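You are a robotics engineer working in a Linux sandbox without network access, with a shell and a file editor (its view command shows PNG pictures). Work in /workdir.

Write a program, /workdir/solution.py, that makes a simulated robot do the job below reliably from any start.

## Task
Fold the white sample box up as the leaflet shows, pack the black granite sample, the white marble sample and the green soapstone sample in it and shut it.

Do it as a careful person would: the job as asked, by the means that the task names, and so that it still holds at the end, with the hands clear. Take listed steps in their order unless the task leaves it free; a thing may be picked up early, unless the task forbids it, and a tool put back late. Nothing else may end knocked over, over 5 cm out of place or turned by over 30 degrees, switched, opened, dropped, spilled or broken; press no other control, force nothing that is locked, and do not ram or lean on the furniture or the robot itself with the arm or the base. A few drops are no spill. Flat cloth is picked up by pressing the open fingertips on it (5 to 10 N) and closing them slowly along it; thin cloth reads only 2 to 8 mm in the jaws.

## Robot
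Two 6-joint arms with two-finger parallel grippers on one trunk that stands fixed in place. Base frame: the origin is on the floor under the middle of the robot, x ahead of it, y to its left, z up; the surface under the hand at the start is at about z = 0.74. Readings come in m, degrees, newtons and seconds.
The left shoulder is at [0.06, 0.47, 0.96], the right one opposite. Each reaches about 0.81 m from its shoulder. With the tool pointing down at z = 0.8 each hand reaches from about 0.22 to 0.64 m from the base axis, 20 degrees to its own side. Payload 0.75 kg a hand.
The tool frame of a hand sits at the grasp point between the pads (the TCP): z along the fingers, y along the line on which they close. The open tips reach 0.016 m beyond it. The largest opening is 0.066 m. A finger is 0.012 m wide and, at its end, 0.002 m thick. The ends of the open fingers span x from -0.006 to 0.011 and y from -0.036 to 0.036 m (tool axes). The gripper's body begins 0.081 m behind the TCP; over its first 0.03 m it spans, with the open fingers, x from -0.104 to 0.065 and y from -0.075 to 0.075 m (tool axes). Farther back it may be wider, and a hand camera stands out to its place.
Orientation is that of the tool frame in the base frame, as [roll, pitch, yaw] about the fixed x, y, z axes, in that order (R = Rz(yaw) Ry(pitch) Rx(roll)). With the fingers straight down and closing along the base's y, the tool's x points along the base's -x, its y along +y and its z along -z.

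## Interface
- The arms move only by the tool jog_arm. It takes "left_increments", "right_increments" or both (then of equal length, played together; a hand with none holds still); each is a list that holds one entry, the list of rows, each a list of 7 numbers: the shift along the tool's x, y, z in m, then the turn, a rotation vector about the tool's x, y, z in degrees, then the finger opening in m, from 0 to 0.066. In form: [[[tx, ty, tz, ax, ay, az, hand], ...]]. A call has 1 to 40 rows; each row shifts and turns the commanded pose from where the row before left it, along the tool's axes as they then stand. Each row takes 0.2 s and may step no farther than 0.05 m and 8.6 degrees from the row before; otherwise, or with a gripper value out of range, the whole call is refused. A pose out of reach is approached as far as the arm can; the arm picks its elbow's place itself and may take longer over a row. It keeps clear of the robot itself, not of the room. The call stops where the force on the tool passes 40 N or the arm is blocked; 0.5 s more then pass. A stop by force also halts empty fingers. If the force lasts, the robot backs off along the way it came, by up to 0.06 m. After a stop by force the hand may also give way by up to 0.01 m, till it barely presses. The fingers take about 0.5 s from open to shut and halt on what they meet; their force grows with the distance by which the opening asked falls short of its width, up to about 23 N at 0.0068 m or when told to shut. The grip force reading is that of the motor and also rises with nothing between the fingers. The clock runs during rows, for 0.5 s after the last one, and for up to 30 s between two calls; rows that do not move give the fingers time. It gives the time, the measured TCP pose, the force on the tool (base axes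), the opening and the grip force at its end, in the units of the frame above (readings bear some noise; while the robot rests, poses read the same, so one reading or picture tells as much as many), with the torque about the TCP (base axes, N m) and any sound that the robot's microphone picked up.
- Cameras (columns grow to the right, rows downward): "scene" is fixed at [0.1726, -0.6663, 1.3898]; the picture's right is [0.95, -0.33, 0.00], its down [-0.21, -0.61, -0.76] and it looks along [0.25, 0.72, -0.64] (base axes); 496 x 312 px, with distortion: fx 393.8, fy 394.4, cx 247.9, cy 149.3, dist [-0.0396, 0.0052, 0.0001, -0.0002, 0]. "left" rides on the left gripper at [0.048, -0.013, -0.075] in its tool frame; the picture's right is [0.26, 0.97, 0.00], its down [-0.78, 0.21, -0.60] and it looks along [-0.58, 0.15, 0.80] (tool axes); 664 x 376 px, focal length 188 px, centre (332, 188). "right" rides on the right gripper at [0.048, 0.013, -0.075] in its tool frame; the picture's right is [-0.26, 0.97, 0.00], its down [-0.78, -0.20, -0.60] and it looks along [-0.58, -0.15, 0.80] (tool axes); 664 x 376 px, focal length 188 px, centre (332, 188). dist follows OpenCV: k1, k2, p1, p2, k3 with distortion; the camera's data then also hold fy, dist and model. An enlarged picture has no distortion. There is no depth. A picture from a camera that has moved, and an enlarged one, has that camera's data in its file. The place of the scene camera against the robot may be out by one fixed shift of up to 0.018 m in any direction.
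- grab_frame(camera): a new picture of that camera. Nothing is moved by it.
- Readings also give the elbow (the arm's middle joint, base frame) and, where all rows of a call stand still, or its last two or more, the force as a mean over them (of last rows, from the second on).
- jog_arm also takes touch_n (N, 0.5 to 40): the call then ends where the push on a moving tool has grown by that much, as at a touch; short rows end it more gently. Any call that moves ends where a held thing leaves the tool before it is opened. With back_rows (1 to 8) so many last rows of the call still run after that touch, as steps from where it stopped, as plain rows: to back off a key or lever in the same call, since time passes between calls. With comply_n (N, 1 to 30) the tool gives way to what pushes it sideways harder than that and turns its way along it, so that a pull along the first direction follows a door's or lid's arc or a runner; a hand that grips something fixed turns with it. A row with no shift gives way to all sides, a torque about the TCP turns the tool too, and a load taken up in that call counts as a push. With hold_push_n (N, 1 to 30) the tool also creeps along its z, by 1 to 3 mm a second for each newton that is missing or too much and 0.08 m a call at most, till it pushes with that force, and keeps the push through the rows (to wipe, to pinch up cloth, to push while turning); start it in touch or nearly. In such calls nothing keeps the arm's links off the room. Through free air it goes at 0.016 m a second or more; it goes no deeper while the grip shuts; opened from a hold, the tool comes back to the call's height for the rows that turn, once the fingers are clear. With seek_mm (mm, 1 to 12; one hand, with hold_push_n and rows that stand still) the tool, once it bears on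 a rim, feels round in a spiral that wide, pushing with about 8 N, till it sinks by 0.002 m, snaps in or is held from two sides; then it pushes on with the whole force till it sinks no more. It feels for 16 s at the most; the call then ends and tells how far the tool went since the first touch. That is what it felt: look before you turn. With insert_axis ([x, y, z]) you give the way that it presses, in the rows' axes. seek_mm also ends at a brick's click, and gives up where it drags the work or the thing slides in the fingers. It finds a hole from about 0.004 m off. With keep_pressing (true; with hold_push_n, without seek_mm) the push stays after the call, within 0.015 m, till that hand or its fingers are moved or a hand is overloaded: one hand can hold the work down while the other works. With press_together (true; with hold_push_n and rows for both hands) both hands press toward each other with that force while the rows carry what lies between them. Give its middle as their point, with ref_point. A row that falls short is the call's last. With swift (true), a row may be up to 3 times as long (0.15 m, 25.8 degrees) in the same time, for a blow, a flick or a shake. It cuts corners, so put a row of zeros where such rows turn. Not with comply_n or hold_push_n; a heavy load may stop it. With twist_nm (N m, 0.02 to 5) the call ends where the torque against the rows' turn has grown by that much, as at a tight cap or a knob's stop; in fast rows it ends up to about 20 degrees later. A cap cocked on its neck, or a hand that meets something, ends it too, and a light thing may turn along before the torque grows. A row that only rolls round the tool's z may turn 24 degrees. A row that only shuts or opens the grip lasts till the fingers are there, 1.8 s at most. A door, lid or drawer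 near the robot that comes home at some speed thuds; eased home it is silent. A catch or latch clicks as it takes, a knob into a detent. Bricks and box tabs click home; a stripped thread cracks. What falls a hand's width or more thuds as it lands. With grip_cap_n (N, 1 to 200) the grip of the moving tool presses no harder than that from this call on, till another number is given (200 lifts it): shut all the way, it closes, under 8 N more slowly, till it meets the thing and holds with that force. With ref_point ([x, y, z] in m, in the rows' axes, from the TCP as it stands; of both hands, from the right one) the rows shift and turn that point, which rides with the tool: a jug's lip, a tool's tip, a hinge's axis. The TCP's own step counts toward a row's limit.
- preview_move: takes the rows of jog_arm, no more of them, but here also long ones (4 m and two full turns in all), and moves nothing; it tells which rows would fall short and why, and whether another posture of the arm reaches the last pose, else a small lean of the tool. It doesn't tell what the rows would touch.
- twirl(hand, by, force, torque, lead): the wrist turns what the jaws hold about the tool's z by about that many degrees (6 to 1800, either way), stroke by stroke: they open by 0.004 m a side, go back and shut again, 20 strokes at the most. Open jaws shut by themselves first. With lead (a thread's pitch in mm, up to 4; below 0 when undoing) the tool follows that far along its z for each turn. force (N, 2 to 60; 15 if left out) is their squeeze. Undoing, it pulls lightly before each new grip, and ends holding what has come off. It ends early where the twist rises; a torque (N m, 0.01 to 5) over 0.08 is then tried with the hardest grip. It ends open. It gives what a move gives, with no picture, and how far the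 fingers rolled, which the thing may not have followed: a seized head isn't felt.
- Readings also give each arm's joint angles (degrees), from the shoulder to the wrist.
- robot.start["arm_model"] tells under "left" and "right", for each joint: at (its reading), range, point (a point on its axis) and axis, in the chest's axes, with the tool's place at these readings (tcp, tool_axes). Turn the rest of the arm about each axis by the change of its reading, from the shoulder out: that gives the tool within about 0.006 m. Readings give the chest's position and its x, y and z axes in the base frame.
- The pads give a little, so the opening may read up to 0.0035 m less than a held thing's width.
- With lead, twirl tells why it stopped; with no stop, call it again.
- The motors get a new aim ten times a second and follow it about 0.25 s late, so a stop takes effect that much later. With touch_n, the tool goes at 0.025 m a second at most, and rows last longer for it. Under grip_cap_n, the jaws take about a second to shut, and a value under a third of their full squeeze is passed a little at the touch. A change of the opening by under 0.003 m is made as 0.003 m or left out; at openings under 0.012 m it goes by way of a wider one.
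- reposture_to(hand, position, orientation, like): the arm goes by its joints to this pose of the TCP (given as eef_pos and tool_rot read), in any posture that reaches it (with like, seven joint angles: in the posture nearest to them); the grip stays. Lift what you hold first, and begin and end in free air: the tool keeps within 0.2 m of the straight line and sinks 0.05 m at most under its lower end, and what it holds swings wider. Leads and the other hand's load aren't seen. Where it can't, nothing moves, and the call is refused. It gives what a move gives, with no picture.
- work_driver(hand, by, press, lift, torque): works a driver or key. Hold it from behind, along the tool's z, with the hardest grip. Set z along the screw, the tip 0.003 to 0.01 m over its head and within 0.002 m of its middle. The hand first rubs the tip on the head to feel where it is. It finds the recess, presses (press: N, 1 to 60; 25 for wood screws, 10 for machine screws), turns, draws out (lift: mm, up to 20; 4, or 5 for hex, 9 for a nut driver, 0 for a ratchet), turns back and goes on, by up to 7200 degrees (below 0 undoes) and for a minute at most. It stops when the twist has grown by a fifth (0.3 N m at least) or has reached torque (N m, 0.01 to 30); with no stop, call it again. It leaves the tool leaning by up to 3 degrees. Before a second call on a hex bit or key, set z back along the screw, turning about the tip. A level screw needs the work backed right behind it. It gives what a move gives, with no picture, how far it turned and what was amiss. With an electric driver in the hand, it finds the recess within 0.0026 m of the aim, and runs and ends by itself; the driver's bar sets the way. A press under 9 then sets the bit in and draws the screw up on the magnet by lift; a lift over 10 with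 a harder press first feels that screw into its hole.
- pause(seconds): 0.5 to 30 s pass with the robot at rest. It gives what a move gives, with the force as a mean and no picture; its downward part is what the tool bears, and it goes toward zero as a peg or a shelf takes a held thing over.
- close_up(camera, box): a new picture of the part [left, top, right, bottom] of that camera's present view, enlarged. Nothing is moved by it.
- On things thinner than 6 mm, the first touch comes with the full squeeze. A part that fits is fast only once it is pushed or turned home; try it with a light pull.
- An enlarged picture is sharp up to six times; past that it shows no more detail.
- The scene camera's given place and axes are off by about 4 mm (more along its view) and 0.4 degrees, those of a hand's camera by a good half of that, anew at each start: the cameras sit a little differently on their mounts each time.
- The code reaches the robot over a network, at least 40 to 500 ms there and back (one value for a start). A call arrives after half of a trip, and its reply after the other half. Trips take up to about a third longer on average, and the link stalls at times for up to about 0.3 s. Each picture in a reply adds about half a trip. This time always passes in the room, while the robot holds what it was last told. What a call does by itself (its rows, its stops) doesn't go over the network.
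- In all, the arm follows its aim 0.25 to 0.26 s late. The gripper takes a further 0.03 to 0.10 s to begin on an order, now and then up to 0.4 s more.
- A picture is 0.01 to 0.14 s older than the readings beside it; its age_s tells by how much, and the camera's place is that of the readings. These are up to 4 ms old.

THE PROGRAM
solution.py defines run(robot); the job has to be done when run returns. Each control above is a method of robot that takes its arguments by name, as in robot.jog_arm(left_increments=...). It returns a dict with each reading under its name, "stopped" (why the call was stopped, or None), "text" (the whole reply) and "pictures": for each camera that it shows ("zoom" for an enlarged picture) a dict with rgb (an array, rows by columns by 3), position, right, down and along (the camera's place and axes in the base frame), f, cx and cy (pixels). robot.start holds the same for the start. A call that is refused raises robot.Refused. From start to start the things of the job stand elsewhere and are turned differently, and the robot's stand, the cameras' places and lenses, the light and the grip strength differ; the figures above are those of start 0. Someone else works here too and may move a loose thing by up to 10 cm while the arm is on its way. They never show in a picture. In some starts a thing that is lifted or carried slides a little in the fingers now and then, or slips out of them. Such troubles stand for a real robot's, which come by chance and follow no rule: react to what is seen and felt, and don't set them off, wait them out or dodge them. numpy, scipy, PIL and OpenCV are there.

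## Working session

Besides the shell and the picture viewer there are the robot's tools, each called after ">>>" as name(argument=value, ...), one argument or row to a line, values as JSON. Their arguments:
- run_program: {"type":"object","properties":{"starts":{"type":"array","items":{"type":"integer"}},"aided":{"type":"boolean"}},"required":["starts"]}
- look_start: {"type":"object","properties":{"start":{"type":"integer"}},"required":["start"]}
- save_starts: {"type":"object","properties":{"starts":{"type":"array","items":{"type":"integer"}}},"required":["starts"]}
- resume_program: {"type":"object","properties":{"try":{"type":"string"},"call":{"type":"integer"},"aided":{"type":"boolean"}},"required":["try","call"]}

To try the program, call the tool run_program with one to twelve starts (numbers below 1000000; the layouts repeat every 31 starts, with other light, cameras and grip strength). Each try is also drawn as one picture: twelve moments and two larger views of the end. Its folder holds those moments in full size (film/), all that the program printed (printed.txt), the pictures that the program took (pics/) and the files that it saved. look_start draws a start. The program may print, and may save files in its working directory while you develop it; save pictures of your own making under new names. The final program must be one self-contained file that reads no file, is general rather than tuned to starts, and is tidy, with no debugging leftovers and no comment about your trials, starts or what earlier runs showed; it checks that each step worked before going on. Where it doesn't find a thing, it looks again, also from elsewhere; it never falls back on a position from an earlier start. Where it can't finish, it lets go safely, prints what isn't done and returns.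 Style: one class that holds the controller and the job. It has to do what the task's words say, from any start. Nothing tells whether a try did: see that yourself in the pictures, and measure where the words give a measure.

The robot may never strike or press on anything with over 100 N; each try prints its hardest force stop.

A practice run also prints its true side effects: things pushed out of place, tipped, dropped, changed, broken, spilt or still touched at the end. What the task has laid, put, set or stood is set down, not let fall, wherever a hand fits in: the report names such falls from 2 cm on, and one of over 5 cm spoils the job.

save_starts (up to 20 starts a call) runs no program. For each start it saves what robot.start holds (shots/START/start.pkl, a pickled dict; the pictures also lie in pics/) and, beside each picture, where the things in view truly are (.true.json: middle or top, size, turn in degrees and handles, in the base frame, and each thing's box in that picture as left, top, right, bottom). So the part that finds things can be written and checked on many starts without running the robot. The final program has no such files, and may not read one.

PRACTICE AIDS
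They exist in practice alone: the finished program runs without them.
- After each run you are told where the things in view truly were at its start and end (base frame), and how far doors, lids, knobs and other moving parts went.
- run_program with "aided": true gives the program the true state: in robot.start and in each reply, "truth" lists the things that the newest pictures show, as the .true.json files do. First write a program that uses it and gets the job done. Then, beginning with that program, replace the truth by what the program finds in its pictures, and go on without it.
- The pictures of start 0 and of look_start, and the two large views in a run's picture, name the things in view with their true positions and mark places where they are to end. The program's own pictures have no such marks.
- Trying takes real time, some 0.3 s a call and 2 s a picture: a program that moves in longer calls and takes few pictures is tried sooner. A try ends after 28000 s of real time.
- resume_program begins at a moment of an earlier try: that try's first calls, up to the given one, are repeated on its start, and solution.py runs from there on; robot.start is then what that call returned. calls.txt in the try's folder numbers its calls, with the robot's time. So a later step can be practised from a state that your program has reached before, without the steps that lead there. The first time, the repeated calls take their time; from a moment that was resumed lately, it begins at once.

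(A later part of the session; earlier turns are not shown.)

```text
truly, at the start (base frame, m): white sample box middle [0.435, 0.043, 0.741], turned 162.0 degrees; black granite sample middle [0.296, 0.26, 0.749], turned 86.0 degrees; white sample box inside top [0.434, 0.041, 0.743], turned 162.0 degrees; white marble sample middle [0.408, 0.303, 0.749], turned 115.0 degrees; green soapstone sample middle [0.44, -0.349, 0.749], turned 155.0 degrees; white sample box right front ear middle [0.337, 0.176, 0.741], turned to -0.0 degrees (shut 90.0, open 0.0); white sample box inner wall middle [0.479, 0.181, 0.741], turned to 0.0 degrees (shut 90.0, open 0.0); white sample box wall top middle [0.472, 0.157, 0.741], turned to -0.0 degrees (shut 90.0, open 0.0); white sample box front wall middle [0.464, 0.132, 0.741], turned to -0.0 degrees (shut 90.0, open 0.0); white sample box right side middle [0.307, 0.084, 0.741], turned to 0.0 degrees (shut 90.0, open 0.0); white sample box right lid wing middle [0.26, -0.096, 0.741], turned to 0.0 degrees (shut 90.0, open 0.0); white sample box right back ear middle [0.279, -0.005, 0.741], turned to 0.0 degrees (shut 90.0, open 0.0); white sample box lid middle [0.379, -0.132, 0.741], turned to -0.0 degrees (shut 90.0, open 0.0); white sample box back wall middle [0.406, -0.047, 0.741], turned to -0.0 degrees (shut 90.0, open 0.0); white sample box lid flap middle [0.353, -0.212, 0.741], turned to 0.0 degrees (shut 90.0, open 0.0); white sample box left front ear middle [0.592, 0.094, 0.741], turned to -0.0 degrees (shut 90.0, open 0.0)
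truly, at the end (base frame, m): white sample box inside top [0.389, 0.004, 0.743], turned -165.0 degrees; white sample box right back ear middle [0.322, -0.083, 0.764], turned to 89.4 degrees (shut 90.0, open 0.0); white sample box wall top middle [0.371, 0.071, 0.787], turned to 89.3 degrees (shut 90.0, open 0.0); white sample box front wall middle [0.37, 0.075, 0.764], turned to 89.3 degrees (shut 90.0, open 0.0); white sample box inner wall middle [0.372, 0.068, 0.765], turned to 89.8 degrees (shut 90.0, open 0.0); white sample box back wall middle [0.407, -0.065, 0.764], turned to 87.4 degrees (shut 90.0, open 0.0); white sample box lid flap middle [0.373, 0.063, 0.762], turned to 84.2 degrees (shut 90.0, open 0.0); white sample box right side middle [0.28, -0.023, 0.764], turned to 89.7 degrees (shut 90.0, open 0.0); white sample box lid middle [0.39, -0.002, 0.783], turned to 95.4 degrees (shut 90.0, open 0.0); white sample box left side middle [0.496, 0.034, 0.764], turned to 89.7 degrees (shut 90.0, open 0.0)
truly, parts that move: white sample box right front ear turns from 90 (shut) to 0 (open) degrees: -0 at the start, -78.9 to 172 on the way, 89.6 at the end; white sample box inner wall turns from 90 (shut) to 0 (open) degrees: 0 at the start, -0.1 to 110.2 on the way, 89.8 at the end; white sample box wall top turns from 90 (shut) to 0 (open) degrees: -0 at the start, -0 to 97.3 on the way, 89.3 at the end; white sample box front wall turns from 90 (shut) to 0 (open) degrees: -0 at the start, -0.1 to 91.1 on the way, 89.3 at the end; white sample box right side turns from 90 (shut) to 0 (open) degrees: 0 at the start, 0 to 161.2 on the way, 89.7 at the end; white sample box right lid wing turns from 90 (shut) to 0 (open) degrees: 0 at the start, 0 to 172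 on the way, 99.6 at the end; white sample box right back ear turns from 90 (shut) to 0 (open) degrees: 0 at the start, -78.9 to 172 on the way, 89.4 at the end; white sample box lid turns from 90 (shut) to 0 (open) degrees: -0 at the start, -1.6 to 95.4 on the way, 95.4 at the end
The box is folded, packed and shut.

start 178: the program ran to its end; ended at 1098 s after 480 calls; force stops 1, the hardest at 40 N; side effects: none; picture: runs/066_start178/film.png
truly, at the start (base frame, m): white sample box middle [0.367, 0.036, 0.741], turned -160.0 degrees; black granite sample middle [0.38, 0.289, 0.749], turned 156.0 degrees; white sample box inside top [0.368, 0.035, 0.743], turned -160.0 degrees; white marble sample middle [0.496, 0.389, 0.749], turned -6.0 degrees; green soapstone sample middle [0.407, -0.339, 0.749], turned -49.0 degrees; white sample box left front ear middle [0.459, 0.173, 0.741], turned to -0.0 degrees (shut 90.0, open 0.0); white sample box inner wall middle [0.317, 0.173, 0.741], turned to 0.0 degrees (shut 90.0, open 0.0); white sample box wall top middle [0.325, 0.149, 0.741], turned to -0.0 degrees (shut 90.0, open 0.0); white sample box right back ear middle [0.274, -0.098, 0.741], turned to 0.0 degrees (shut 90.0, open 0.0); white sample box front wall middle [0.334, 0.125, 0.741], turned to -0.0 degrees (shut 90.0, open 0.0); white sample box right side middle [0.241, -0.01, 0.741], turned to 0.0 degrees (shut 90.0, open 0.0); white sample box right lid wing middle [0.315, -0.181, 0.741], turned to 0.0 degrees (shut 90.0, open 0.0); white sample box left side middle [0.493, 0.083, 0.741], turned to 0.0 degrees (shut 90.0, open 0.0); white sample box back wall middle [0.4, -0.052, 0.741], turned to -0.0 degrees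 (shut 90.0, open 0.0); white sample box lid middle [0.431, -0.136, 0.741], turned to -0.0 degrees (shut 90.0, open 0.0); white sample box right front ear middle [0.208, 0.081, 0.741], turned to -0.0 degrees (shut 90.0, open 0.0)
truly, at the end (base frame, m): white sample box middle [0.401, 0.051, 0.741], turned -173.0 degrees; white sample box inside top [0.401, 0.05, 0.743], turned -173.0 degrees; white sample box wall top middle [0.392, 0.119, 0.787], turned to 89.0 degrees (shut 90.0, open 0.0); white sample box front wall middle [0.392, 0.123, 0.764], turned to 89.3 degrees (shut 90.0, open 0.0); white sample box inner wall middle [0.393, 0.116, 0.765], turned to 90.1 degrees (shut 90.0, open 0.0); white sample box lid flap middle [0.393, 0.111, 0.763], turned to 84.7 degrees (shut 90.0, open 0.0); white sample box lid middle [0.401, 0.044, 0.784], turned to 94.9 degrees (shut 90.0, open 0.0); white sample box right side middle [0.29, 0.038, 0.764], turned to 89.7 degrees (shut 90.0, open 0.0); white sample box right lid wing middle [0.298, 0.034, 0.767], turned to 99.7 degrees (shut 90.0, open 0.0); white sample box back wall middle [0.409, -0.021, 0.764], turned to 87.5 degrees (shut 90.0, open 0.0); white sample box left side middle [0.511, 0.065, 0.764], turned to 89.7 degrees (shut 90.0, open 0.0)
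truly, parts that move: white sample box left front ear turns from 90 (shut) to 0 (open) degrees: -0 at the start, -77.5 to 165 on the way, 89.6 at the end; white sample box inner wall turns from 90 (shut) to 0 (open) degrees: 0 at the start, 0 to 110.4 on the way, 90.1 at the end; white sample box wall top turns from 90 (shut) to 0 (open) degrees: -0 at the start, -0 to 96.9 on the way, 89 at the end; white sample box right back ear turns from 90 (shut) to 0 (open) degrees: 0 at the start, -37.2 to 172 on the way, 89.9 at the end; white sample box front wall turns from 90 (shut) to 0 (open) degrees: -0 at the start, -0.1 to 90.7 on the way, 89.3 at the end; white sample box right side turns from 90 (shut) to 0 (open) degrees: 0 at the start, 0 to 148.1 on the way, 89.7 at the end; white sample box right lid wing turns from 90 (shut) to 0 (open) degrees: 0 at the start, 0 to 172 on the way, 99.7 at the end; white sample box left side turns from 90 (shut) to 0 (open) degrees: 0 at the start, 0 to 160.5 on the way, 89.7 at the end
The box is folded, packed and shut.

start 179: the program ran to its end; ended at 1830 s after 723 calls; force stops 0; side effects: sample box flap is still touched; picture: runs/066_start179/film.png
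truly, at the start (base frame, m): white sample box middle [0.364, 0.029, 0.741], turned 175.0 degrees; black granite sample middle [0.51, 0.432, 0.749], turned 108.0 degrees; white sample box inside top [0.364, 0.028, 0.743], turned 175.0 degrees; white marble sample middle [0.31, 0.36, 0.749], turned -32.0 degrees; green soapstone sample middle [0.312, -0.338, 0.749], turned -59.0 degrees; white sample box right back ear middle [0.222, -0.052, 0.741], turned to 0.0 degrees (shut 90.0, open 0.0); white sample box back wall middle [0.356, -0.064, 0.741], turned to -0.0 degrees (shut 90.0, open 0.0); white sample box inner wall middle [0.377, 0.174, 0.741], turned to 0.0 degrees (shut 90.0, open 0.0); white sample box right lid wing middle [0.224, -0.145, 0.741], turned to 0.0 degrees (shut 90.0, open 0.0); white sample box lid middle [0.348, -0.153, 0.741], turned to -0.0 degrees (shut 90.0, open 0.0); white sample box right side middle [0.23, 0.042, 0.741], turned to 0.0 degrees (shut 90.0, open 0.0); white sample box wall top middle [0.375, 0.149, 0.741], turned to -0.0 degrees (shut 90.0, open 0.0); white sample box front wall middle [0.373, 0.123, 0.741], turned to -0.0 degrees (shut 90.0, open 0.0); white sample box lid flap middle [0.34, -0.237, 0.741], turned to 0.0 degrees (shut 90.0, open 0.0); white sample box left front ear middle [0.506, 0.114, 0.741], turned to -0.0 degrees (shut 90.0, open 0.0); white sample box right front ear middle [0.239, 0.138, 0.741], turned to -0.0 degrees (shut 90.0, open 0.0)
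truly, at the end (base frame, m): white sample box middle [0.372, 0.063, 0.741], turned 154.0 degrees; black granite sample middle [0.372, 0.066, 0.752], turned -25.0 degrees; white sample box inside top [0.371, 0.062, 0.743], turned 154.0 degrees; white marble sample middle [0.429, 0.037, 0.752], turned -26.0 degrees; green soapstone sample middle [0.239, -0.302, 0.749], turned -60.0 degrees; white sample box right front ear middle [0.328, 0.161, 0.764], turned to 89.6 degrees (shut 90.0, open 0.0); white sample box lid flap middle [0.258, -0.165, 0.759], turned to 74.2 degrees (shut 90.0, open 0.0); white sample box left lid wing middle [0.382, -0.15, 0.758], turned to 100.5 degrees (shut 90.0, open 0.0); white sample box wall top middle [0.402, 0.125, 0.787], turned to 84.6 degrees (shut 90.0, open 0.0); white sample box front wall middle [0.404, 0.128, 0.764], turned to 89.4 degrees (shut 90.0, open 0.0); white sample box inner wall middle [0.4, 0.121, 0.765], turned to 94.4 degrees (shut 90.0, open 0.0); white sample box right side middle [0.272, 0.113, 0.764], turned to 89.5 degrees (shut 90.0, open 0.0); white sample box lid middle [0.29, -0.101, 0.741], turned to -0.0 degrees (shut 90.0, open 0.0); white sample box right back ear middle [0.265, 0.042, 0.764], turned to 93.8 degrees (shut 90.0, open 0.0); white sample box right lid wing middle [0.196, -0.057, 0.758], turned to 100.4 degrees (shut 90.0, open 0.0); white sample box left back ear middle [0.419, -0.035, 0.764], turned to 93.7 degrees (shut 90.0, open 0.0)
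truly, parts that move: white sample box right back ear turns from 90 (shut) to 0 (open) degrees: 0 at the start, -78.9 to 172 on the way, 93.8 at the end; white sample box back wall turns from 90 (shut) to 0 (open) degrees: -0 at the start, -0.2 to 0.2 on the way, 0 at the end; white sample box inner wall turns from 90 (shut) to 0 (open) degrees: 0 at the start, -0.1 to 110.5 on the way, 94.4 at the end; white sample box right lid wing turns from 90 (shut) to 0 (open) degrees: 0 at the start, 0 to 172 on the way, 100.4 at the end; white sample box lid turns from 90 (shut) to 0 (open) degrees: -0 at the start, -0.1 to 0.9 on the way, -0 at the end; white sample box right side turns from 90 (shut) to 0 (open) degrees: 0 at the start, 0 to 161 on the way, 89.5 at the end; white sample box wall top turns from 90 (shut) to 0 (open) degrees: -0 at the start, -0 to 96.9 on the way, 84.6 at the end; white sample box front wall turns from 90 (shut) to 0 (open) degrees: -0 at the start, -0.1 to 93.1 on the way, 89.4 at the end
Not done: pack the samples, shut the lid (failed to pack the green soapstone sample).

start 180: the program ran to its end; ended at 1356 s after 510 calls; force stops 3, the hardest at 40 N; side effects: none; picture: runs/066_start180/film.png
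truly, at the start (base frame, m): white sample box middle [0.363, 0.059, 0.741], turned -148.0 degrees; black granite sample middle [0.333, 0.413, 0.749], turned -127.0 degrees; white sample box inside top [0.363, 0.057, 0.743], turned -148.0 degrees; white marble sample middle [0.454, 0.331, 0.749], turned -11.0 degrees; green soapstone sample middle [0.3, -0.342, 0.749], turned 180.0 degrees; white sample box right back ear middle [0.297, -0.091, 0.741], turned to 0.0 degrees (shut 90.0, open 0.0); white sample box right side middle [0.248, -0.011, 0.741], turned to 0.0 degrees (shut 90.0, open 0.0); white sample box left front ear middle [0.426, 0.211, 0.741], turned to -0.0 degrees (shut 90.0, open 0.0); white sample box right lid wing middle [0.354, -0.165, 0.741], turned to 0.0 degrees (shut 90.0, open 0.0); white sample box back wall middle [0.412, -0.022, 0.741], turned to -0.0 degrees (shut 90.0, open 0.0); white sample box right front ear middle [0.198, 0.071, 0.741], turned to -0.0 degrees (shut 90.0, open 0.0); white sample box lid middle [0.458, -0.097, 0.741], turned to -0.0 degrees (shut 90.0, open 0.0); white sample box inner wall middle [0.286, 0.183, 0.741], turned to 0.0 degrees (shut 90.0, open 0.0); white sample box wall top middle [0.3, 0.161, 0.741], turned to -0.0 degrees (shut 90.0, open 0.0); white sample box front wall middle [0.313, 0.139, 0.741], turned to -0.0 degrees (shut 90.0, open 0.0); white sample box left side middle [0.477, 0.129, 0.741], turned to 0.0 degrees (shut 90.0, open 0.0)
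truly, at the end (base frame, m): white sample box inside top [0.358, 0.0, 0.743], turned -180.0 degrees; white sample box wall top middle [0.358, 0.071, 0.787], turned to 88.1 degrees (shut 90.0, open 0.0); white sample box front wall middle [0.358, 0.074, 0.764], turned to 89.3 degrees (shut 90.0, open 0.0); white sample box back wall middle [0.359, -0.07, 0.764], turned to 87.8 degrees (shut 90.0, open 0.0); white sample box inner wall middle [0.358, 0.067, 0.765], turned to 91.0 degrees (shut 90.0, open 0.0); white sample box lid flap middle [0.358, 0.062, 0.762], turned to 84.7 degrees (shut 90.0, open 0.0); white sample box lid middle [0.358, -0.005, 0.783], turned to 94.9 degrees (shut 90.0, open 0.0); white sample box right side middle [0.247, 0.001, 0.764], turned to 89.7 degrees (shut 90.0, open 0.0); white sample box left side middle [0.47, 0.003, 0.764], turned to 89.7 degrees (shut 90.0, open 0.0)
truly, parts that move: white sample box right back ear turns from 90 (shut) to 0 (open) degrees: 0 at the start, -36.9 to 172 on the way, 90 at the end; white sample box right side turns from 90 (shut) to 0 (open) degrees: 0 at the start, 0 to 148.3 on the way, 89.7 at the end; white sample box left front ear turns from 90 (shut) to 0 (open) degrees: -0 at the start, -78.8 to 170.7 on the way, 89.6 at the end; white sample box right lid wing turns from 90 (shut) to 0 (open) degrees: 0 at the start, 0 to 172 on the way, 100.1 at the end; white sample box back wall turns from 90 (shut) to 0 (open) degrees: -0 at the start, -0.2 to 90.8 on the way, 87.8 at the end; white sample box right front ear turns from 90 (shut) to 0 (open) degrees: -0 at the start, -36.9 to 172 on the way, 89.6 at the end; white sample box lid turns from 90 (shut) to 0 (open) degrees: -0 at the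 start, -1.6 to 94.9 on the way, 94.9 at the end; white sample box inner wall turns from 90 (shut) to 0 (open) degrees: 0 at the start, 0 to 110.5 on the way, 91 at the end
The box is folded, packed and shut.

start 181: the program ran to its end; ended at 1259 s after 513 calls; force stops 1, the hardest at 40 N; side effects: none; picture: runs/066_start181/film.png
truly, at the start (base frame, m): white sample box middle [0.445, 0.015, 0.741], turned 162.0 degrees; black granite sample middle [0.326, 0.271, 0.749], turned -24.0 degrees; white sample box inside top [0.444, 0.013, 0.743], turned 162.0 degrees; white marble sample middle [0.517, 0.353, 0.749], turned 175.0 degrees; green soapstone sample middle [0.361, -0.307, 0.749], turned -71.0 degrees; white sample box right lid wing middle [0.268, -0.122, 0.741], turned to 0.0 degrees (shut 90.0, open 0.0); white sample box right front ear middle [0.348, 0.149, 0.741], turned to -0.0 degrees (shut 90.0, open 0.0); white sample box lid middle [0.387, -0.159, 0.741], turned to -0.0 degrees (shut 90.0, open 0.0); white sample box back wall middle [0.415, -0.075, 0.741], turned to -0.0 degrees (shut 90.0, open 0.0); white sample box right back ear middle [0.288, -0.032, 0.741], turned to 0.0 degrees (shut 90.0, open 0.0); white sample box inner wall middle [0.491, 0.153, 0.741], turned to 0.0 degrees (shut 90.0, open 0.0); white sample box wall top middle [0.483, 0.129, 0.741], turned to -0.0 degrees (shut 90.0, open 0.0); white sample box lid flap middle [0.36, -0.239, 0.741], turned to 0.0 degrees (shut 90.0, open 0.0); white sample box front wall middle [0.475, 0.104, 0.741], turned to -0.0 degrees (shut 90.0, open 0.0); white sample box right side middle [0.317, 0.057, 0.741], turned to 0.0 degrees (shut 90.0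, open 0.0); white sample box left lid wing middle [0.503, -0.201, 0.741], turned to 0.0 degrees (shut 90.0, open 0.0)
truly, at the end (base frame, m): white sample box inside top [0.399, 0.052, 0.743], turned -180.0 degrees; white sample box wall top middle [0.399, 0.122, 0.787], turned to 90.5 degrees (shut 90.0, open 0.0); white sample box front wall middle [0.399, 0.125, 0.764], turned to 89.3 degrees (shut 90.0, open 0.0); white sample box inner wall middle [0.399, 0.118, 0.764], turned to 88.6 degrees (shut 90.0, open 0.0); white sample box lid middle [0.399, 0.046, 0.785], turned to 93.9 degrees (shut 90.0, open 0.0); white sample box right side middle [0.287, 0.053, 0.764], turned to 89.4 degrees (shut 90.0, open 0.0); white sample box right lid wing middle [0.295, 0.048, 0.768], turned to 98.6 degrees (shut 90.0, open 0.0); white sample box back wall middle [0.399, -0.019, 0.764], turned to 87.3 degrees (shut 90.0, open 0.0); white sample box left side middle [0.511, 0.054, 0.764], turned to 89.4 degrees (shut 90.0, open 0.0)
truly, parts that move: white sample box right lid wing turns from 90 (shut) to 0 (open) degrees: 0 at the start, 0 to 172 on the way, 98.6 at the end; white sample box right front ear turns from 90 (shut) to 0 (open) degrees: -0 at the start, -40.1 to 170.8 on the way, 89.6 at the end; white sample box lid turns from 90 (shut) to 0 (open) degrees: -0 at the start, -1.5 to 93.9 on the way, 93.9 at the end; white sample box back wall turns from 90 (shut) to 0 (open) degrees: -0 at the start, -0.2 to 90.7 on the way, 87.3 at the end; white sample box right back ear turns from 90 (shut) to 0 (open) degrees: 0 at the start, -40.1 to 172 on the way, 89.4 at the end; white sample box inner wall turns from 90 (shut) to 0 (open) degrees: 0 at the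 start, 0 to 109.4 on the way, 88.6 at the end; white sample box wall top turns from 90 (shut) to 0 (open) degrees: -0 at the start, -0 to 97.4 on the way, 90.5 at the end; white sample box lid flap turns from 90 (shut) to 0 (open) degrees: 0 at the start, 0 to 126.8 on the way, 85.7 at the end
The box is folded, packed and shut.

start 185: the program ran to its end; ended at 1195 s after 492 calls; force stops 2, the hardest at 40 N; side effects: none; picture: runs/066_start185/film.png
truly, at the start (base frame, m): white sample box middle [0.351, -0.037, 0.741], turned 29.0 degrees; black granite sample middle [0.375, 0.397, 0.749], turned -90.0 degrees; white sample box inside top [0.35, -0.036, 0.743], turned 29.0 degrees; white marble sample middle [0.437, 0.307, 0.749], turned -132.0 degrees; green soapstone sample middle [0.362, -0.36, 0.749], turned -14.0 degrees; white sample box front wall middle [0.397, -0.119, 0.741], turned to -0.0 degrees (shut 90.0, open 0.0); white sample box wall top middle [0.41, -0.142, 0.741], turned to -0.0 degrees (shut 90.0, open 0.0); white sample box left side middle [0.234, -0.103, 0.741], turned to 0.0 degrees (shut 90.0, open 0.0); white sample box inner wall middle [0.422, -0.164, 0.741], turned to 0.0 degrees (shut 90.0, open 0.0); white sample box back wall middle [0.305, 0.045, 0.741], turned to -0.0 degrees (shut 90.0, open 0.0); white sample box left front ear middle [0.282, -0.187, 0.741], turned to -0.0 degrees (shut 90.0, open 0.0); white sample box right lid wing middle [0.368, 0.186, 0.741], turned to 0.0 degrees (shut 90.0, open 0.0); white sample box right side middle [0.468, 0.029, 0.741], turned to 0.0 degrees (shut 90.0, open 0.0); white sample box left back ear middle [0.188, -0.021, 0.741], turned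 to 0.0 degrees (shut 90.0, open 0.0); white sample box right front ear middle [0.515, -0.056, 0.741], turned to -0.0 degrees (shut 90.0, open 0.0); white sample box right back ear middle [0.422, 0.11, 0.741], turned to 0.0 degrees (shut 90.0, open 0.0)
truly, at the end (base frame, m): white sample box inside top [0.37, -0.014, 0.743], turned 16.0 degrees; white sample box wall top middle [0.389, -0.082, 0.787], turned to 89.1 degrees (shut 90.0, open 0.0); white sample box front wall middle [0.39, -0.085, 0.764], turned to 89.3 degrees (shut 90.0, open 0.0); white sample box lid flap middle [0.387, -0.074, 0.768], turned to 86.8 degrees (shut 90.0, open 0.0); white sample box back wall middle [0.351, 0.054, 0.764], turned to 87.3 degrees (shut 90.0, open 0.0); white sample box left side middle [0.263, -0.046, 0.764], turned to 89.6 degrees (shut 90.0, open 0.0); white sample box left lid wing middle [0.269, -0.04, 0.77], turned to 100.0 degrees (shut 90.0, open 0.0); white sample box lid middle [0.369, -0.009, 0.786], turned to 92.7 degrees (shut 90.0, open 0.0); white sample box right side middle [0.478, 0.014, 0.764], turned to 89.6 degrees (shut 90.0, open 0.0)
truly, parts that move: white sample box front wall turns from 90 (shut) to 0 (open) degrees: -0 at the start, -0.1 to 92.1 on the way, 89.3 at the end; white sample box wall top turns from 90 (shut) to 0 (open) degrees: -0 at the start, -0 to 96.4 on the way, 89.1 at the end; white sample box left side turns from 90 (shut) to 0 (open) degrees: 0 at the start, 0 to 149.2 on the way, 89.6 at the end; white sample box inner wall turns from 90 (shut) to 0 (open) degrees: 0 at the start, 0 to 110.5 on the way, 90 at the end; white sample box back wall turns from 90 (shut) to 0 (open) degrees: -0 at the start, -0.2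 to 90.7 on the way, 87.3 at the end; white sample box left front ear turns from 90 (shut) to 0 (open) degrees: -0 at the start, -38.8 to 171.4 on the way, 89.6 at the end; white sample box right lid wing turns from 90 (shut) to 0 (open) degrees: 0 at the start, 0 to 172 on the way, 100.1 at the end; white sample box right side turns from 90 (shut) to 0 (open) degrees: 0 at the start, 0 to 159.6 on the way, 89.6 at the end
The box is folded, packed and shut.
```

View /workdir/runs/066_start179/film.png

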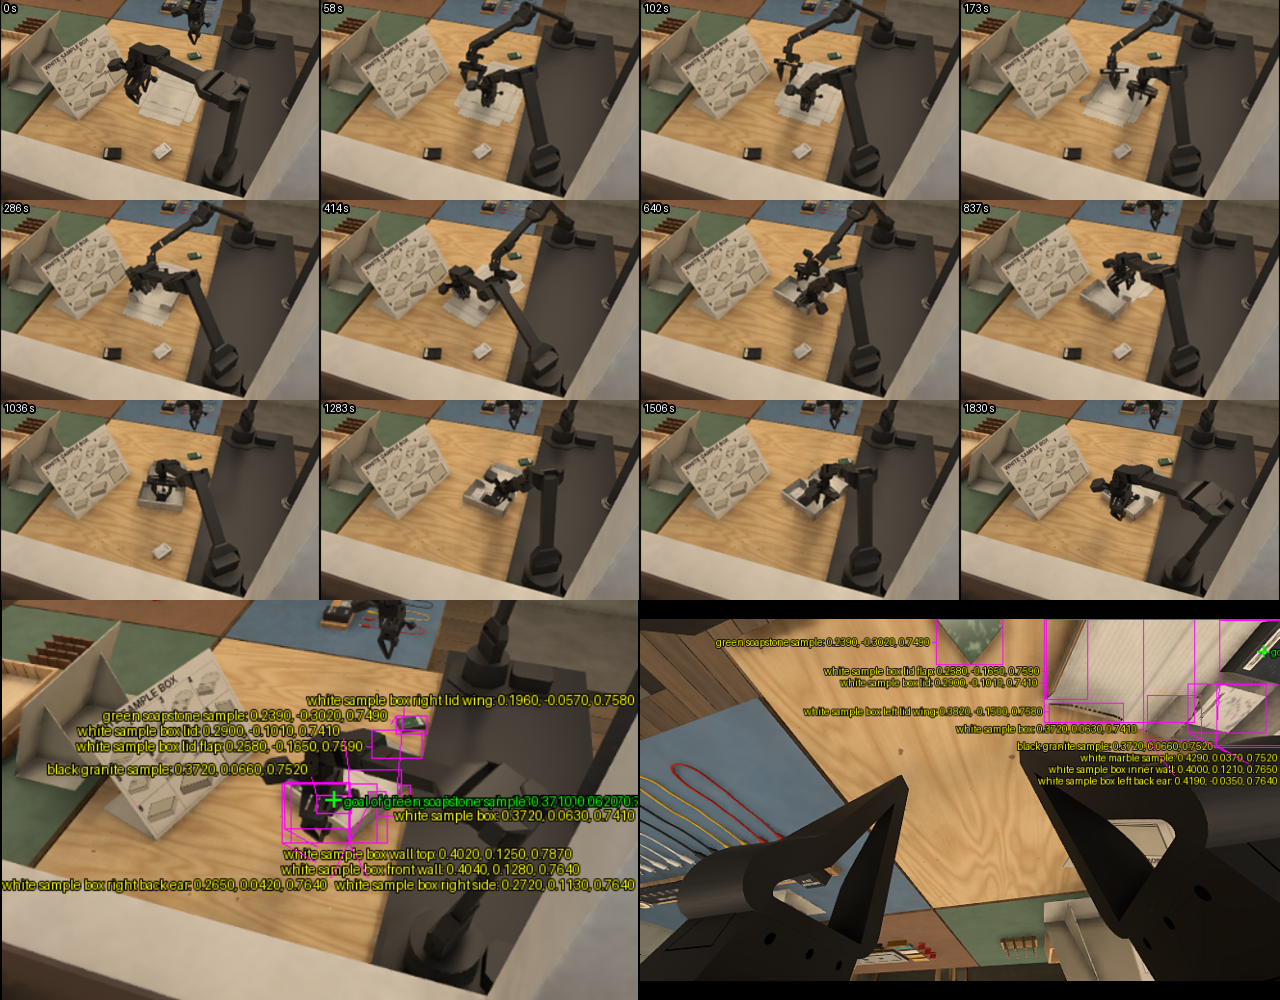

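```bash
cd /workdir; cp solution.py /workdir/tools/final_066.py; cp -r src src_v66; cat runs/066_start179/printed.txt; ls runs/066_start179 runs/066_start179/pics | head -20; ls runs/066_start179/pics | wc -l; cat src/50_pack.py
```

```text
Not done: pack the samples, shut the lid (failed to pack the green soapstone sample).
runs/066_start179:
calls.txt
film
film.png
pics
printed.txt
solution.py

runs/066_start179/pics:
000_left.json
000_left.png
000_right.json
000_right.png
000_scene.json
000_scene.png
003_right.json
003_right.png
004_left.json
004_left.png
008_left.json
256

    # ---------------------------------------------------------------- packing

    def grip_stroke(self, name, berth):
        """The ways to take a stone by its long faces and to set it down in a berth."""
        stone, ways, cost = self.stones[name], [], []
        for lean, flip, end, y in itertools.product(range(-40, 41, 8), (1, -1), (1, -1), (0, 8, -8)):
            axes = turn(EY * lean * DEG) @ np.c_[-flip * EX, flip * EY, -EZ]
            grip = self.poses_at(np.array([0, 0, -2 * MM]), axes)
            taken = stone @ grip
            placed = self.box() @ frame(turn(EZ * end * np.pi / 2), (berth * MM, y * MM, CARD + STONE[2] / 2)) @ grip
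            ways.append([raised(taken, 0.06), taken, raised(taken, CARRY), raised(placed, CARRY), placed,
                         raised(placed, 0.06)])
            cost.append((0.1 * abs(lean) + 0.2 * abs(y)) * MM)
        return dict(ways=np.array(ways), cost=np.array(cost), gaps=[OPEN, OPEN, 0.05, 0.05, 0.054, 0.054],
                    folds=[{}] * 6, touched=(name, *self.packed), fixed=3)

    def take_contents_along(self):
        """Keeps the packed stones' poses in step with that of the box."""
        self.stones.update({name: self.box() @ inside for name, inside in self.packed.items()})

    def berth_for(self, name):
        """The berth for a stone that suits it and the stones that are still to come."""
        waiting = [name] + [other for other in self.stones if other != name and other not in self.packed]
        free = [berth for berth in BERTHS
                if all(abs(berth - inside[0, 3] / MM) > 50 for inside in self.packed.values())]
        if len(free) < len(waiting):
            raise Trouble(f"there is no room in the box for the {STONES[name]}")
        merit = {}
        for stone, berth in itertools.product(waiting, free):
            stroke = self.grip_stroke(stone, berth)
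            room = np.array([self.reach(hand, stroke["ways"]) for hand in HANDS])
            merit[stone, berth] = np.max(np.minimum(room, AMPLE) - stroke["cost"] - 0.02 * (room < 0))
        return max(itertools.permutations(free, len(waiting)),
                   key=lambda berths: sum(map(merit.get, zip(waiting, berths))) + 1 * MM * (berths[0] == 0))[0]

    def pack(self, name):
        """Carries a stone into a free berth of the box and sets it down there."""
        hand, poses, _ = self.set_up(lambda: self.grip_stroke(name, self.berth_for(name)), stone=name)
        self.move(hand, poses[:2], 0.012, free=True)
        if self.miss(hand, poses[1])[2] > 7 * MM:
            raise Upset(f"a finger has landed on the {STONES[name]}")
        self.settle(hand, poses[1], 2 * MM)
        self.move(hand, [poses[1]] * 3, gap=[0.058, 0.05, 0.03])
        self.set_gap(hand, 0.03)
        grip, berth = np.linalg.inv(poses[1]) @ self.stones[name], np.linalg.inv(self.box()) @ poses[4]

        def carry_along(path, step, push=STONE_WEIGHT * EZ):
            try:
                if self.holds_stone(hand):
                    self.move(hand, path, step, push=push)
            finally:
                self.stones[name] = self.tool(hand) @ grip
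            if not self.holds_stone(hand):
                raise Upset(f"the {STONES[name]} is not in the hand")

        carry_along(poses[2], 0.012)
        q = self.readings_for(hand, poses[2:4])[0]
        way = [self.true_chain(hand, q[0] + share * (q[1] - q[0]))[0] for share in np.linspace(0, 1, 7)[1:]]
        carry_along([frame(turn(EZ * np.arctan2(*(pose[:3, :3] @ poses[2, :3, :3].T)[[1, 0], 0])) @ poses[2, :3, :3],
                           (*pose[:2, 3], poses[3, 2, 3])) for pose in way], 0.025)
        for _ in range(3):
            self.doubt_box(1 * MM, 0.3 * DEG)
            if self.confirm(self.take(hand)) is None:
                self.survey(OTHER[hand], moved=True)
                self.park(OTHER[hand])
            down = self.box() @ berth
            carry_along([raised(down, CARRY), raised(down, 22 * MM)], 0.01)
            down = frame(origin=-0.7 * self.miss(hand, raised(down, 22 * MM)) * (1, 1, 0)) @ down
            carry_along([raised(down, 8 * MM), down, raised(down, -1 * MM)], 0.004,
                        np.outer([STONE_WEIGHT, STONE_WEIGHT, -4], EZ))
            if self.miss(hand, down)[2] < 12 * MM:
                break
            carry_along(raised(down, CARRY), 0.012)
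        else:
            raise Upset(f"the {STONES[name]} does not reach the bottom of the box")
        self.set_gap(hand, 0.054)
        self.packed[name] = berth @ grip
        self.take_contents_along()
        self.move(hand, raised(down, 0.07), 0.012)

    def holds_stone(self, hand):
        return self.grips(hand) and abs(self.opening(hand) - STONE[1]) < 6 * MM

    # ---------------------------------------------------------------- the lid

    def flap_stroke(self):
        """The fingers take the standing flap and lift the lid by it."""
        first, flap = self.fold("back"), self.fold("flap")
        schedule = [dict(back=angle) for angle in np.linspace(first, 72, 7)]
        ways, cost = [], []
        for bend, give in ((0, 0.15), (18, 0.15), (18, 0.5)):
            panels = np.array([self.crease("flap", dict(folds, flap=flap + bend - give * (folds["back"] - first)))
                               for folds in schedule])
            for along, lean, flip in itertools.product((0, 25, -25, 50, -50), range(-45, 46, 9), (1, -1)):
                grip = self.poses_at(np.array([15, along, 0]) * MM,
                                     turn(EZ * lean * DEG) @ np.c_[flip * EY, -flip * EZ, -EX])
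                back = frame(origin=0.045 * turn(EZ * lean * DEG) @ EX)
                ways.append([panels[0] @ back @ grip, *(panels @ grip), panels[-1] @ back @ grip])
                cost.append((0.05 * abs(lean) + 0.04 * abs(along) + 0.05 * bend + 2 * give) * MM)
        return dict(ways=np.array(ways), cost=np.array(cost), gaps=[0.04, 0.04] + [0.003] * 6 + [0.04],
                    folds=schedule[:1] + schedule + schedule[-1:], touched=("flap",),
                    holds=[(x, -68, 48) for x in (0, 40, -40)])

    def lift_lid(self):
        """Bends the back wall up by the lid, so that a finger fits under the lid from then on."""
        hand, poses, stroke = self.set_up(self.flap_stroke)
        with self.stroke_by(hand, dict(back=18, lid=2, flap=self.fold("flap"))):
            self.move(hand, poses[1], 0.01, free=True)
            self.move(hand, [poses[1]] * 3, gap=[0.025, 0.01, 0.0])
            self.sweep_through(hand, poses[2:-1], [2 * EZ] * (len(poses) - 3), 0.012)
            self.set_gap(hand, 0.04)
            self.move(hand, poses[-1], 0.015)

    def lid_stroke(self):
        """The shut fingers push the lid up from behind and over, until the flap hangs just above the front wall."""
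        back, lid = self.fold("back"), self.fold("lid")
        schedule = [dict(back=angle, lid=lid) for angle in self.sweep(back, 90)]
        schedule += [dict(back=90, lid=angle) for angle in np.linspace(lid, max(lid, 42), 6)[1:]]
        axes = self.attitudes(72, 12)
        axes = axes[axes[:, :, 2] @ self.box()[:3, 1] < -0.3]
        points = np.array([(np.interp(folds["back"] + folds["lid"], (30, 70, 130), (0.122, 0.108, LID_LEVER)), 0)
                           for folds in schedule])
        stroke = self.poke_stroke("lid", schedule + [dict(back=90, lid=70), dict(back=90, lid=90)],
                                  np.r_[points, points[[-1, -1]]], axes)
        ways = stroke["ways"][:, :-2]
        ways[:, 0] = ways[:, 1]
        ways[:, 0, :3, 3] += np.interp(back, (12, 25), (0.05, 0.035)) * self.box()[:3, 1]
        count = len(schedule) + 2
        lean = axes[:, :, 2] @ self.box()[:3, :3]
        return dict(stroke, ways=ways, gaps=stroke["gaps"][:count], folds=stroke["folds"][:count],
                    cost=10 * MM * np.abs(lean[:, 1] + 0.75) + 5 * MM * np.abs(lean[:, 0]),
                    touched=("lid", "flap"), holds=[(x, -68, 48) for x in (0, 40, -40)])

    def cap_stroke(self, hand):
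        """One open finger rides on the lid while the other swings the flap in and lets it go behind the front wall.

        Each key: the lid's slope and the flap's fold, where the riding finger is along and above the lid, the roll of
        the hand against the lid, and its opening.
        """
        flap = self.fold("flap")
        first = np.interp(flap, (20, 57), (123, 115))
        keys = np.array([(23, flap, first, 35, 32, 46), (23, flap, first, 5, 32, 46), (22, flap, first, 0, 32, 46),
                         (22, 70, 105, 0, 32, 46), (22, 90, 96, 0, 32, 46), (21, 108, 88, 0, 32, 46),
                         (17, 108, 88, 0, 32, 46), (12, 106, 89, 0, 32, 46),
                         (11, 88, 91, 0, 23, 57), (10, 88, 93, 0, 8, 57),
                         (5, 86, 95, 0, 0, 30), (0, 86, 95, 0, 0, 30), (0, 86, 95, 60, 0, 30)])
        folds = [dict(back=86, lid=94 - slope, flap=angle) for slope, angle in keys[:, :2]]
        lids, gaps = np.array([self.crease("lid", fold) for fold in folds]), keys[:, 5] * MM
        rolls = Rotation.from_rotvec(np.outer(-keys[:, 4] * DEG, EY)).as_matrix()
        ways, cost = [], []
        for along, lean, flip in itertools.product((0, 25, -25), range(-40, 41, 8), (1, -1)):
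            points = np.c_[keys[:, 2], np.full(len(keys), along), -1.5 - keys[:, 3]] * MM
            axes = rolls @ turn(EX * lean * DEG) @ np.c_[-flip * EY, flip * EX, EZ]
            corner = TIP + EX * 4.5 * MM * np.clip(axes[-1, 2, 0] * 8, -1, 1) - np.outer(flip * gaps / 2, EY)
            ways.append(lids @ self.poses_at(points, axes, corner))
            cost.append((0.08 * abs(lean) + 0.05 * abs(along)) * MM)
        return dict(ways=np.array(ways), cost=np.array(cost), gaps=gaps, folds=folds, touched=("lid", "flap"),
                    hands=[hand], held=3)

    def shifted(self, poses, x, y, z):
        """Poses moved along the axes of the box (mm)."""
        return frame(origin=self.box()[:3, :3] @ (x, y, z) * MM) @ poses

    def shut(self):
        """Shuts the lid and looks whether it has stayed shut."""
        hand, poses, stroke = self.set_up(self.lid_stroke)
        flap = self.fold("flap")
        with self.stroke_by(OTHER[hand], dict(back=88, lid=93, flap=86), dict(back=52, lid=52, flap=flap),
                            dict(back=25, lid=10, flap=flap)):
            self.swing_lid(hand, poses, stroke)
        if self.fold("back") < 70:
            self.survey(hand, dict(back=self.fold("back"), lid=self.fold("lid"), flap=min(flap, 57)))

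    def swing_lid(self, hand, poses, stroke):
        """One hand pushes the lid over and then backs the box; the other guides the flap in and presses it home."""
        self.move(hand, poses[1], 0.012, free=True)
        self.move(hand, poses[2:-2], 0.012, push=2 * np.array(stroke["pushes"][:-2]))
        if np.linalg.norm(self.miss(hand, poses[-3])) > 25 * MM:
            self.move(hand, poses[-4:-8:-1], 0.012)
            raise Upset("the lid does not give")
        guide, axes, inward = OTHER[hand], poses[:1, :3, :3], self.box()[:3, 1]
        trim = {h: np.zeros(3) for h in HANDS}

        def on_lid(angle, radius=LID_LEVER):
            return self.touch("lid", dict(back=89, lid=angle), np.array([radius, 0]), axes)[0][0]

        def go(goals, pushes=None, step=0.005, gap=None):
            """Moves the hands, and trims their next moves by how far they ended above or below their goals."""
            self.move_both({h: frame(origin=trim[h]) @ pose for h, pose in goals.items()}, step, {guide: gap}, pushes)
            high = {h: self.miss(h, np.reshape(pose, (-1, 4, 4))[-1])[2] for h, pose in goals.items()}
            for h in goals:
                trim[h][2] = np.clip(trim[h][2] - 0.8 * high[h], -10 * MM, 12 * MM)
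            return high

        self.expect("back", 90, 1)
        self.expect("lid", stroke["folds"][-1]["lid"], 3)
        (_, hold), self.holding = self.holding, None
        self.move(guide, [hold, raised(hold, 0.01), self.shifted(hold, 0, -50, 20)], 0.012)
        for angle in (52, 61, LID_AJAR + 2):
            go({hand: on_lid(angle)})
        self.expect("lid", LID_AJAR, 2)
        _, way, stroke = self.set_up(lambda: self.cap_stroke(guide))
        go({guide: way[1]})
        go({guide: way[2]})
        along = carry(np.linalg.inv(self.box()) @ way[2], TIP)[0] / MM
        stop = self.poses_at(self.spot(along, 75, 25), axes[0])
        behind = [self.shifted(stop, 0, 12, height) for height in (60, 0)]
        self.move(hand, [raised(on_lid(LID_AJAR), 0.015), *behind, stop], 0.015)
        force = 0
        for k, more in zip(range(3, 8), (2, 1.5, 1, 0, 0)):
            force += more
            go({guide: way[k]}, {guide: force * inward - 2 * EZ}, 0.003)
            force = np.clip(force - 0.3 * self.miss(guide, way[k]) @ inward / MM, 0, 12)
        for k in (8, 9):
            go({guide: way[k]}, {guide: -4 * EZ}, 0.003, stroke["gaps"][k])
        self.move(guide, way[10], 0.004, stroke["gaps"][10], -6 * EZ)
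        for force in (5, 9, 13, 18):
            self.move(guide, [way[11]] * 2, 0.004, push=-force * EZ)
            if self.miss(guide, way[11])[2] < 0:
                break
        self.move(hand, [self.shifted(stop, 0, 20, 0), self.shifted(stop, 0, 40, 60)], 0.012)
        self.move(guide, [way[11], raised(way[11], 0.02)], 0.004)
        self.move(guide, raised(way[11], 0.1), 0.012)
```

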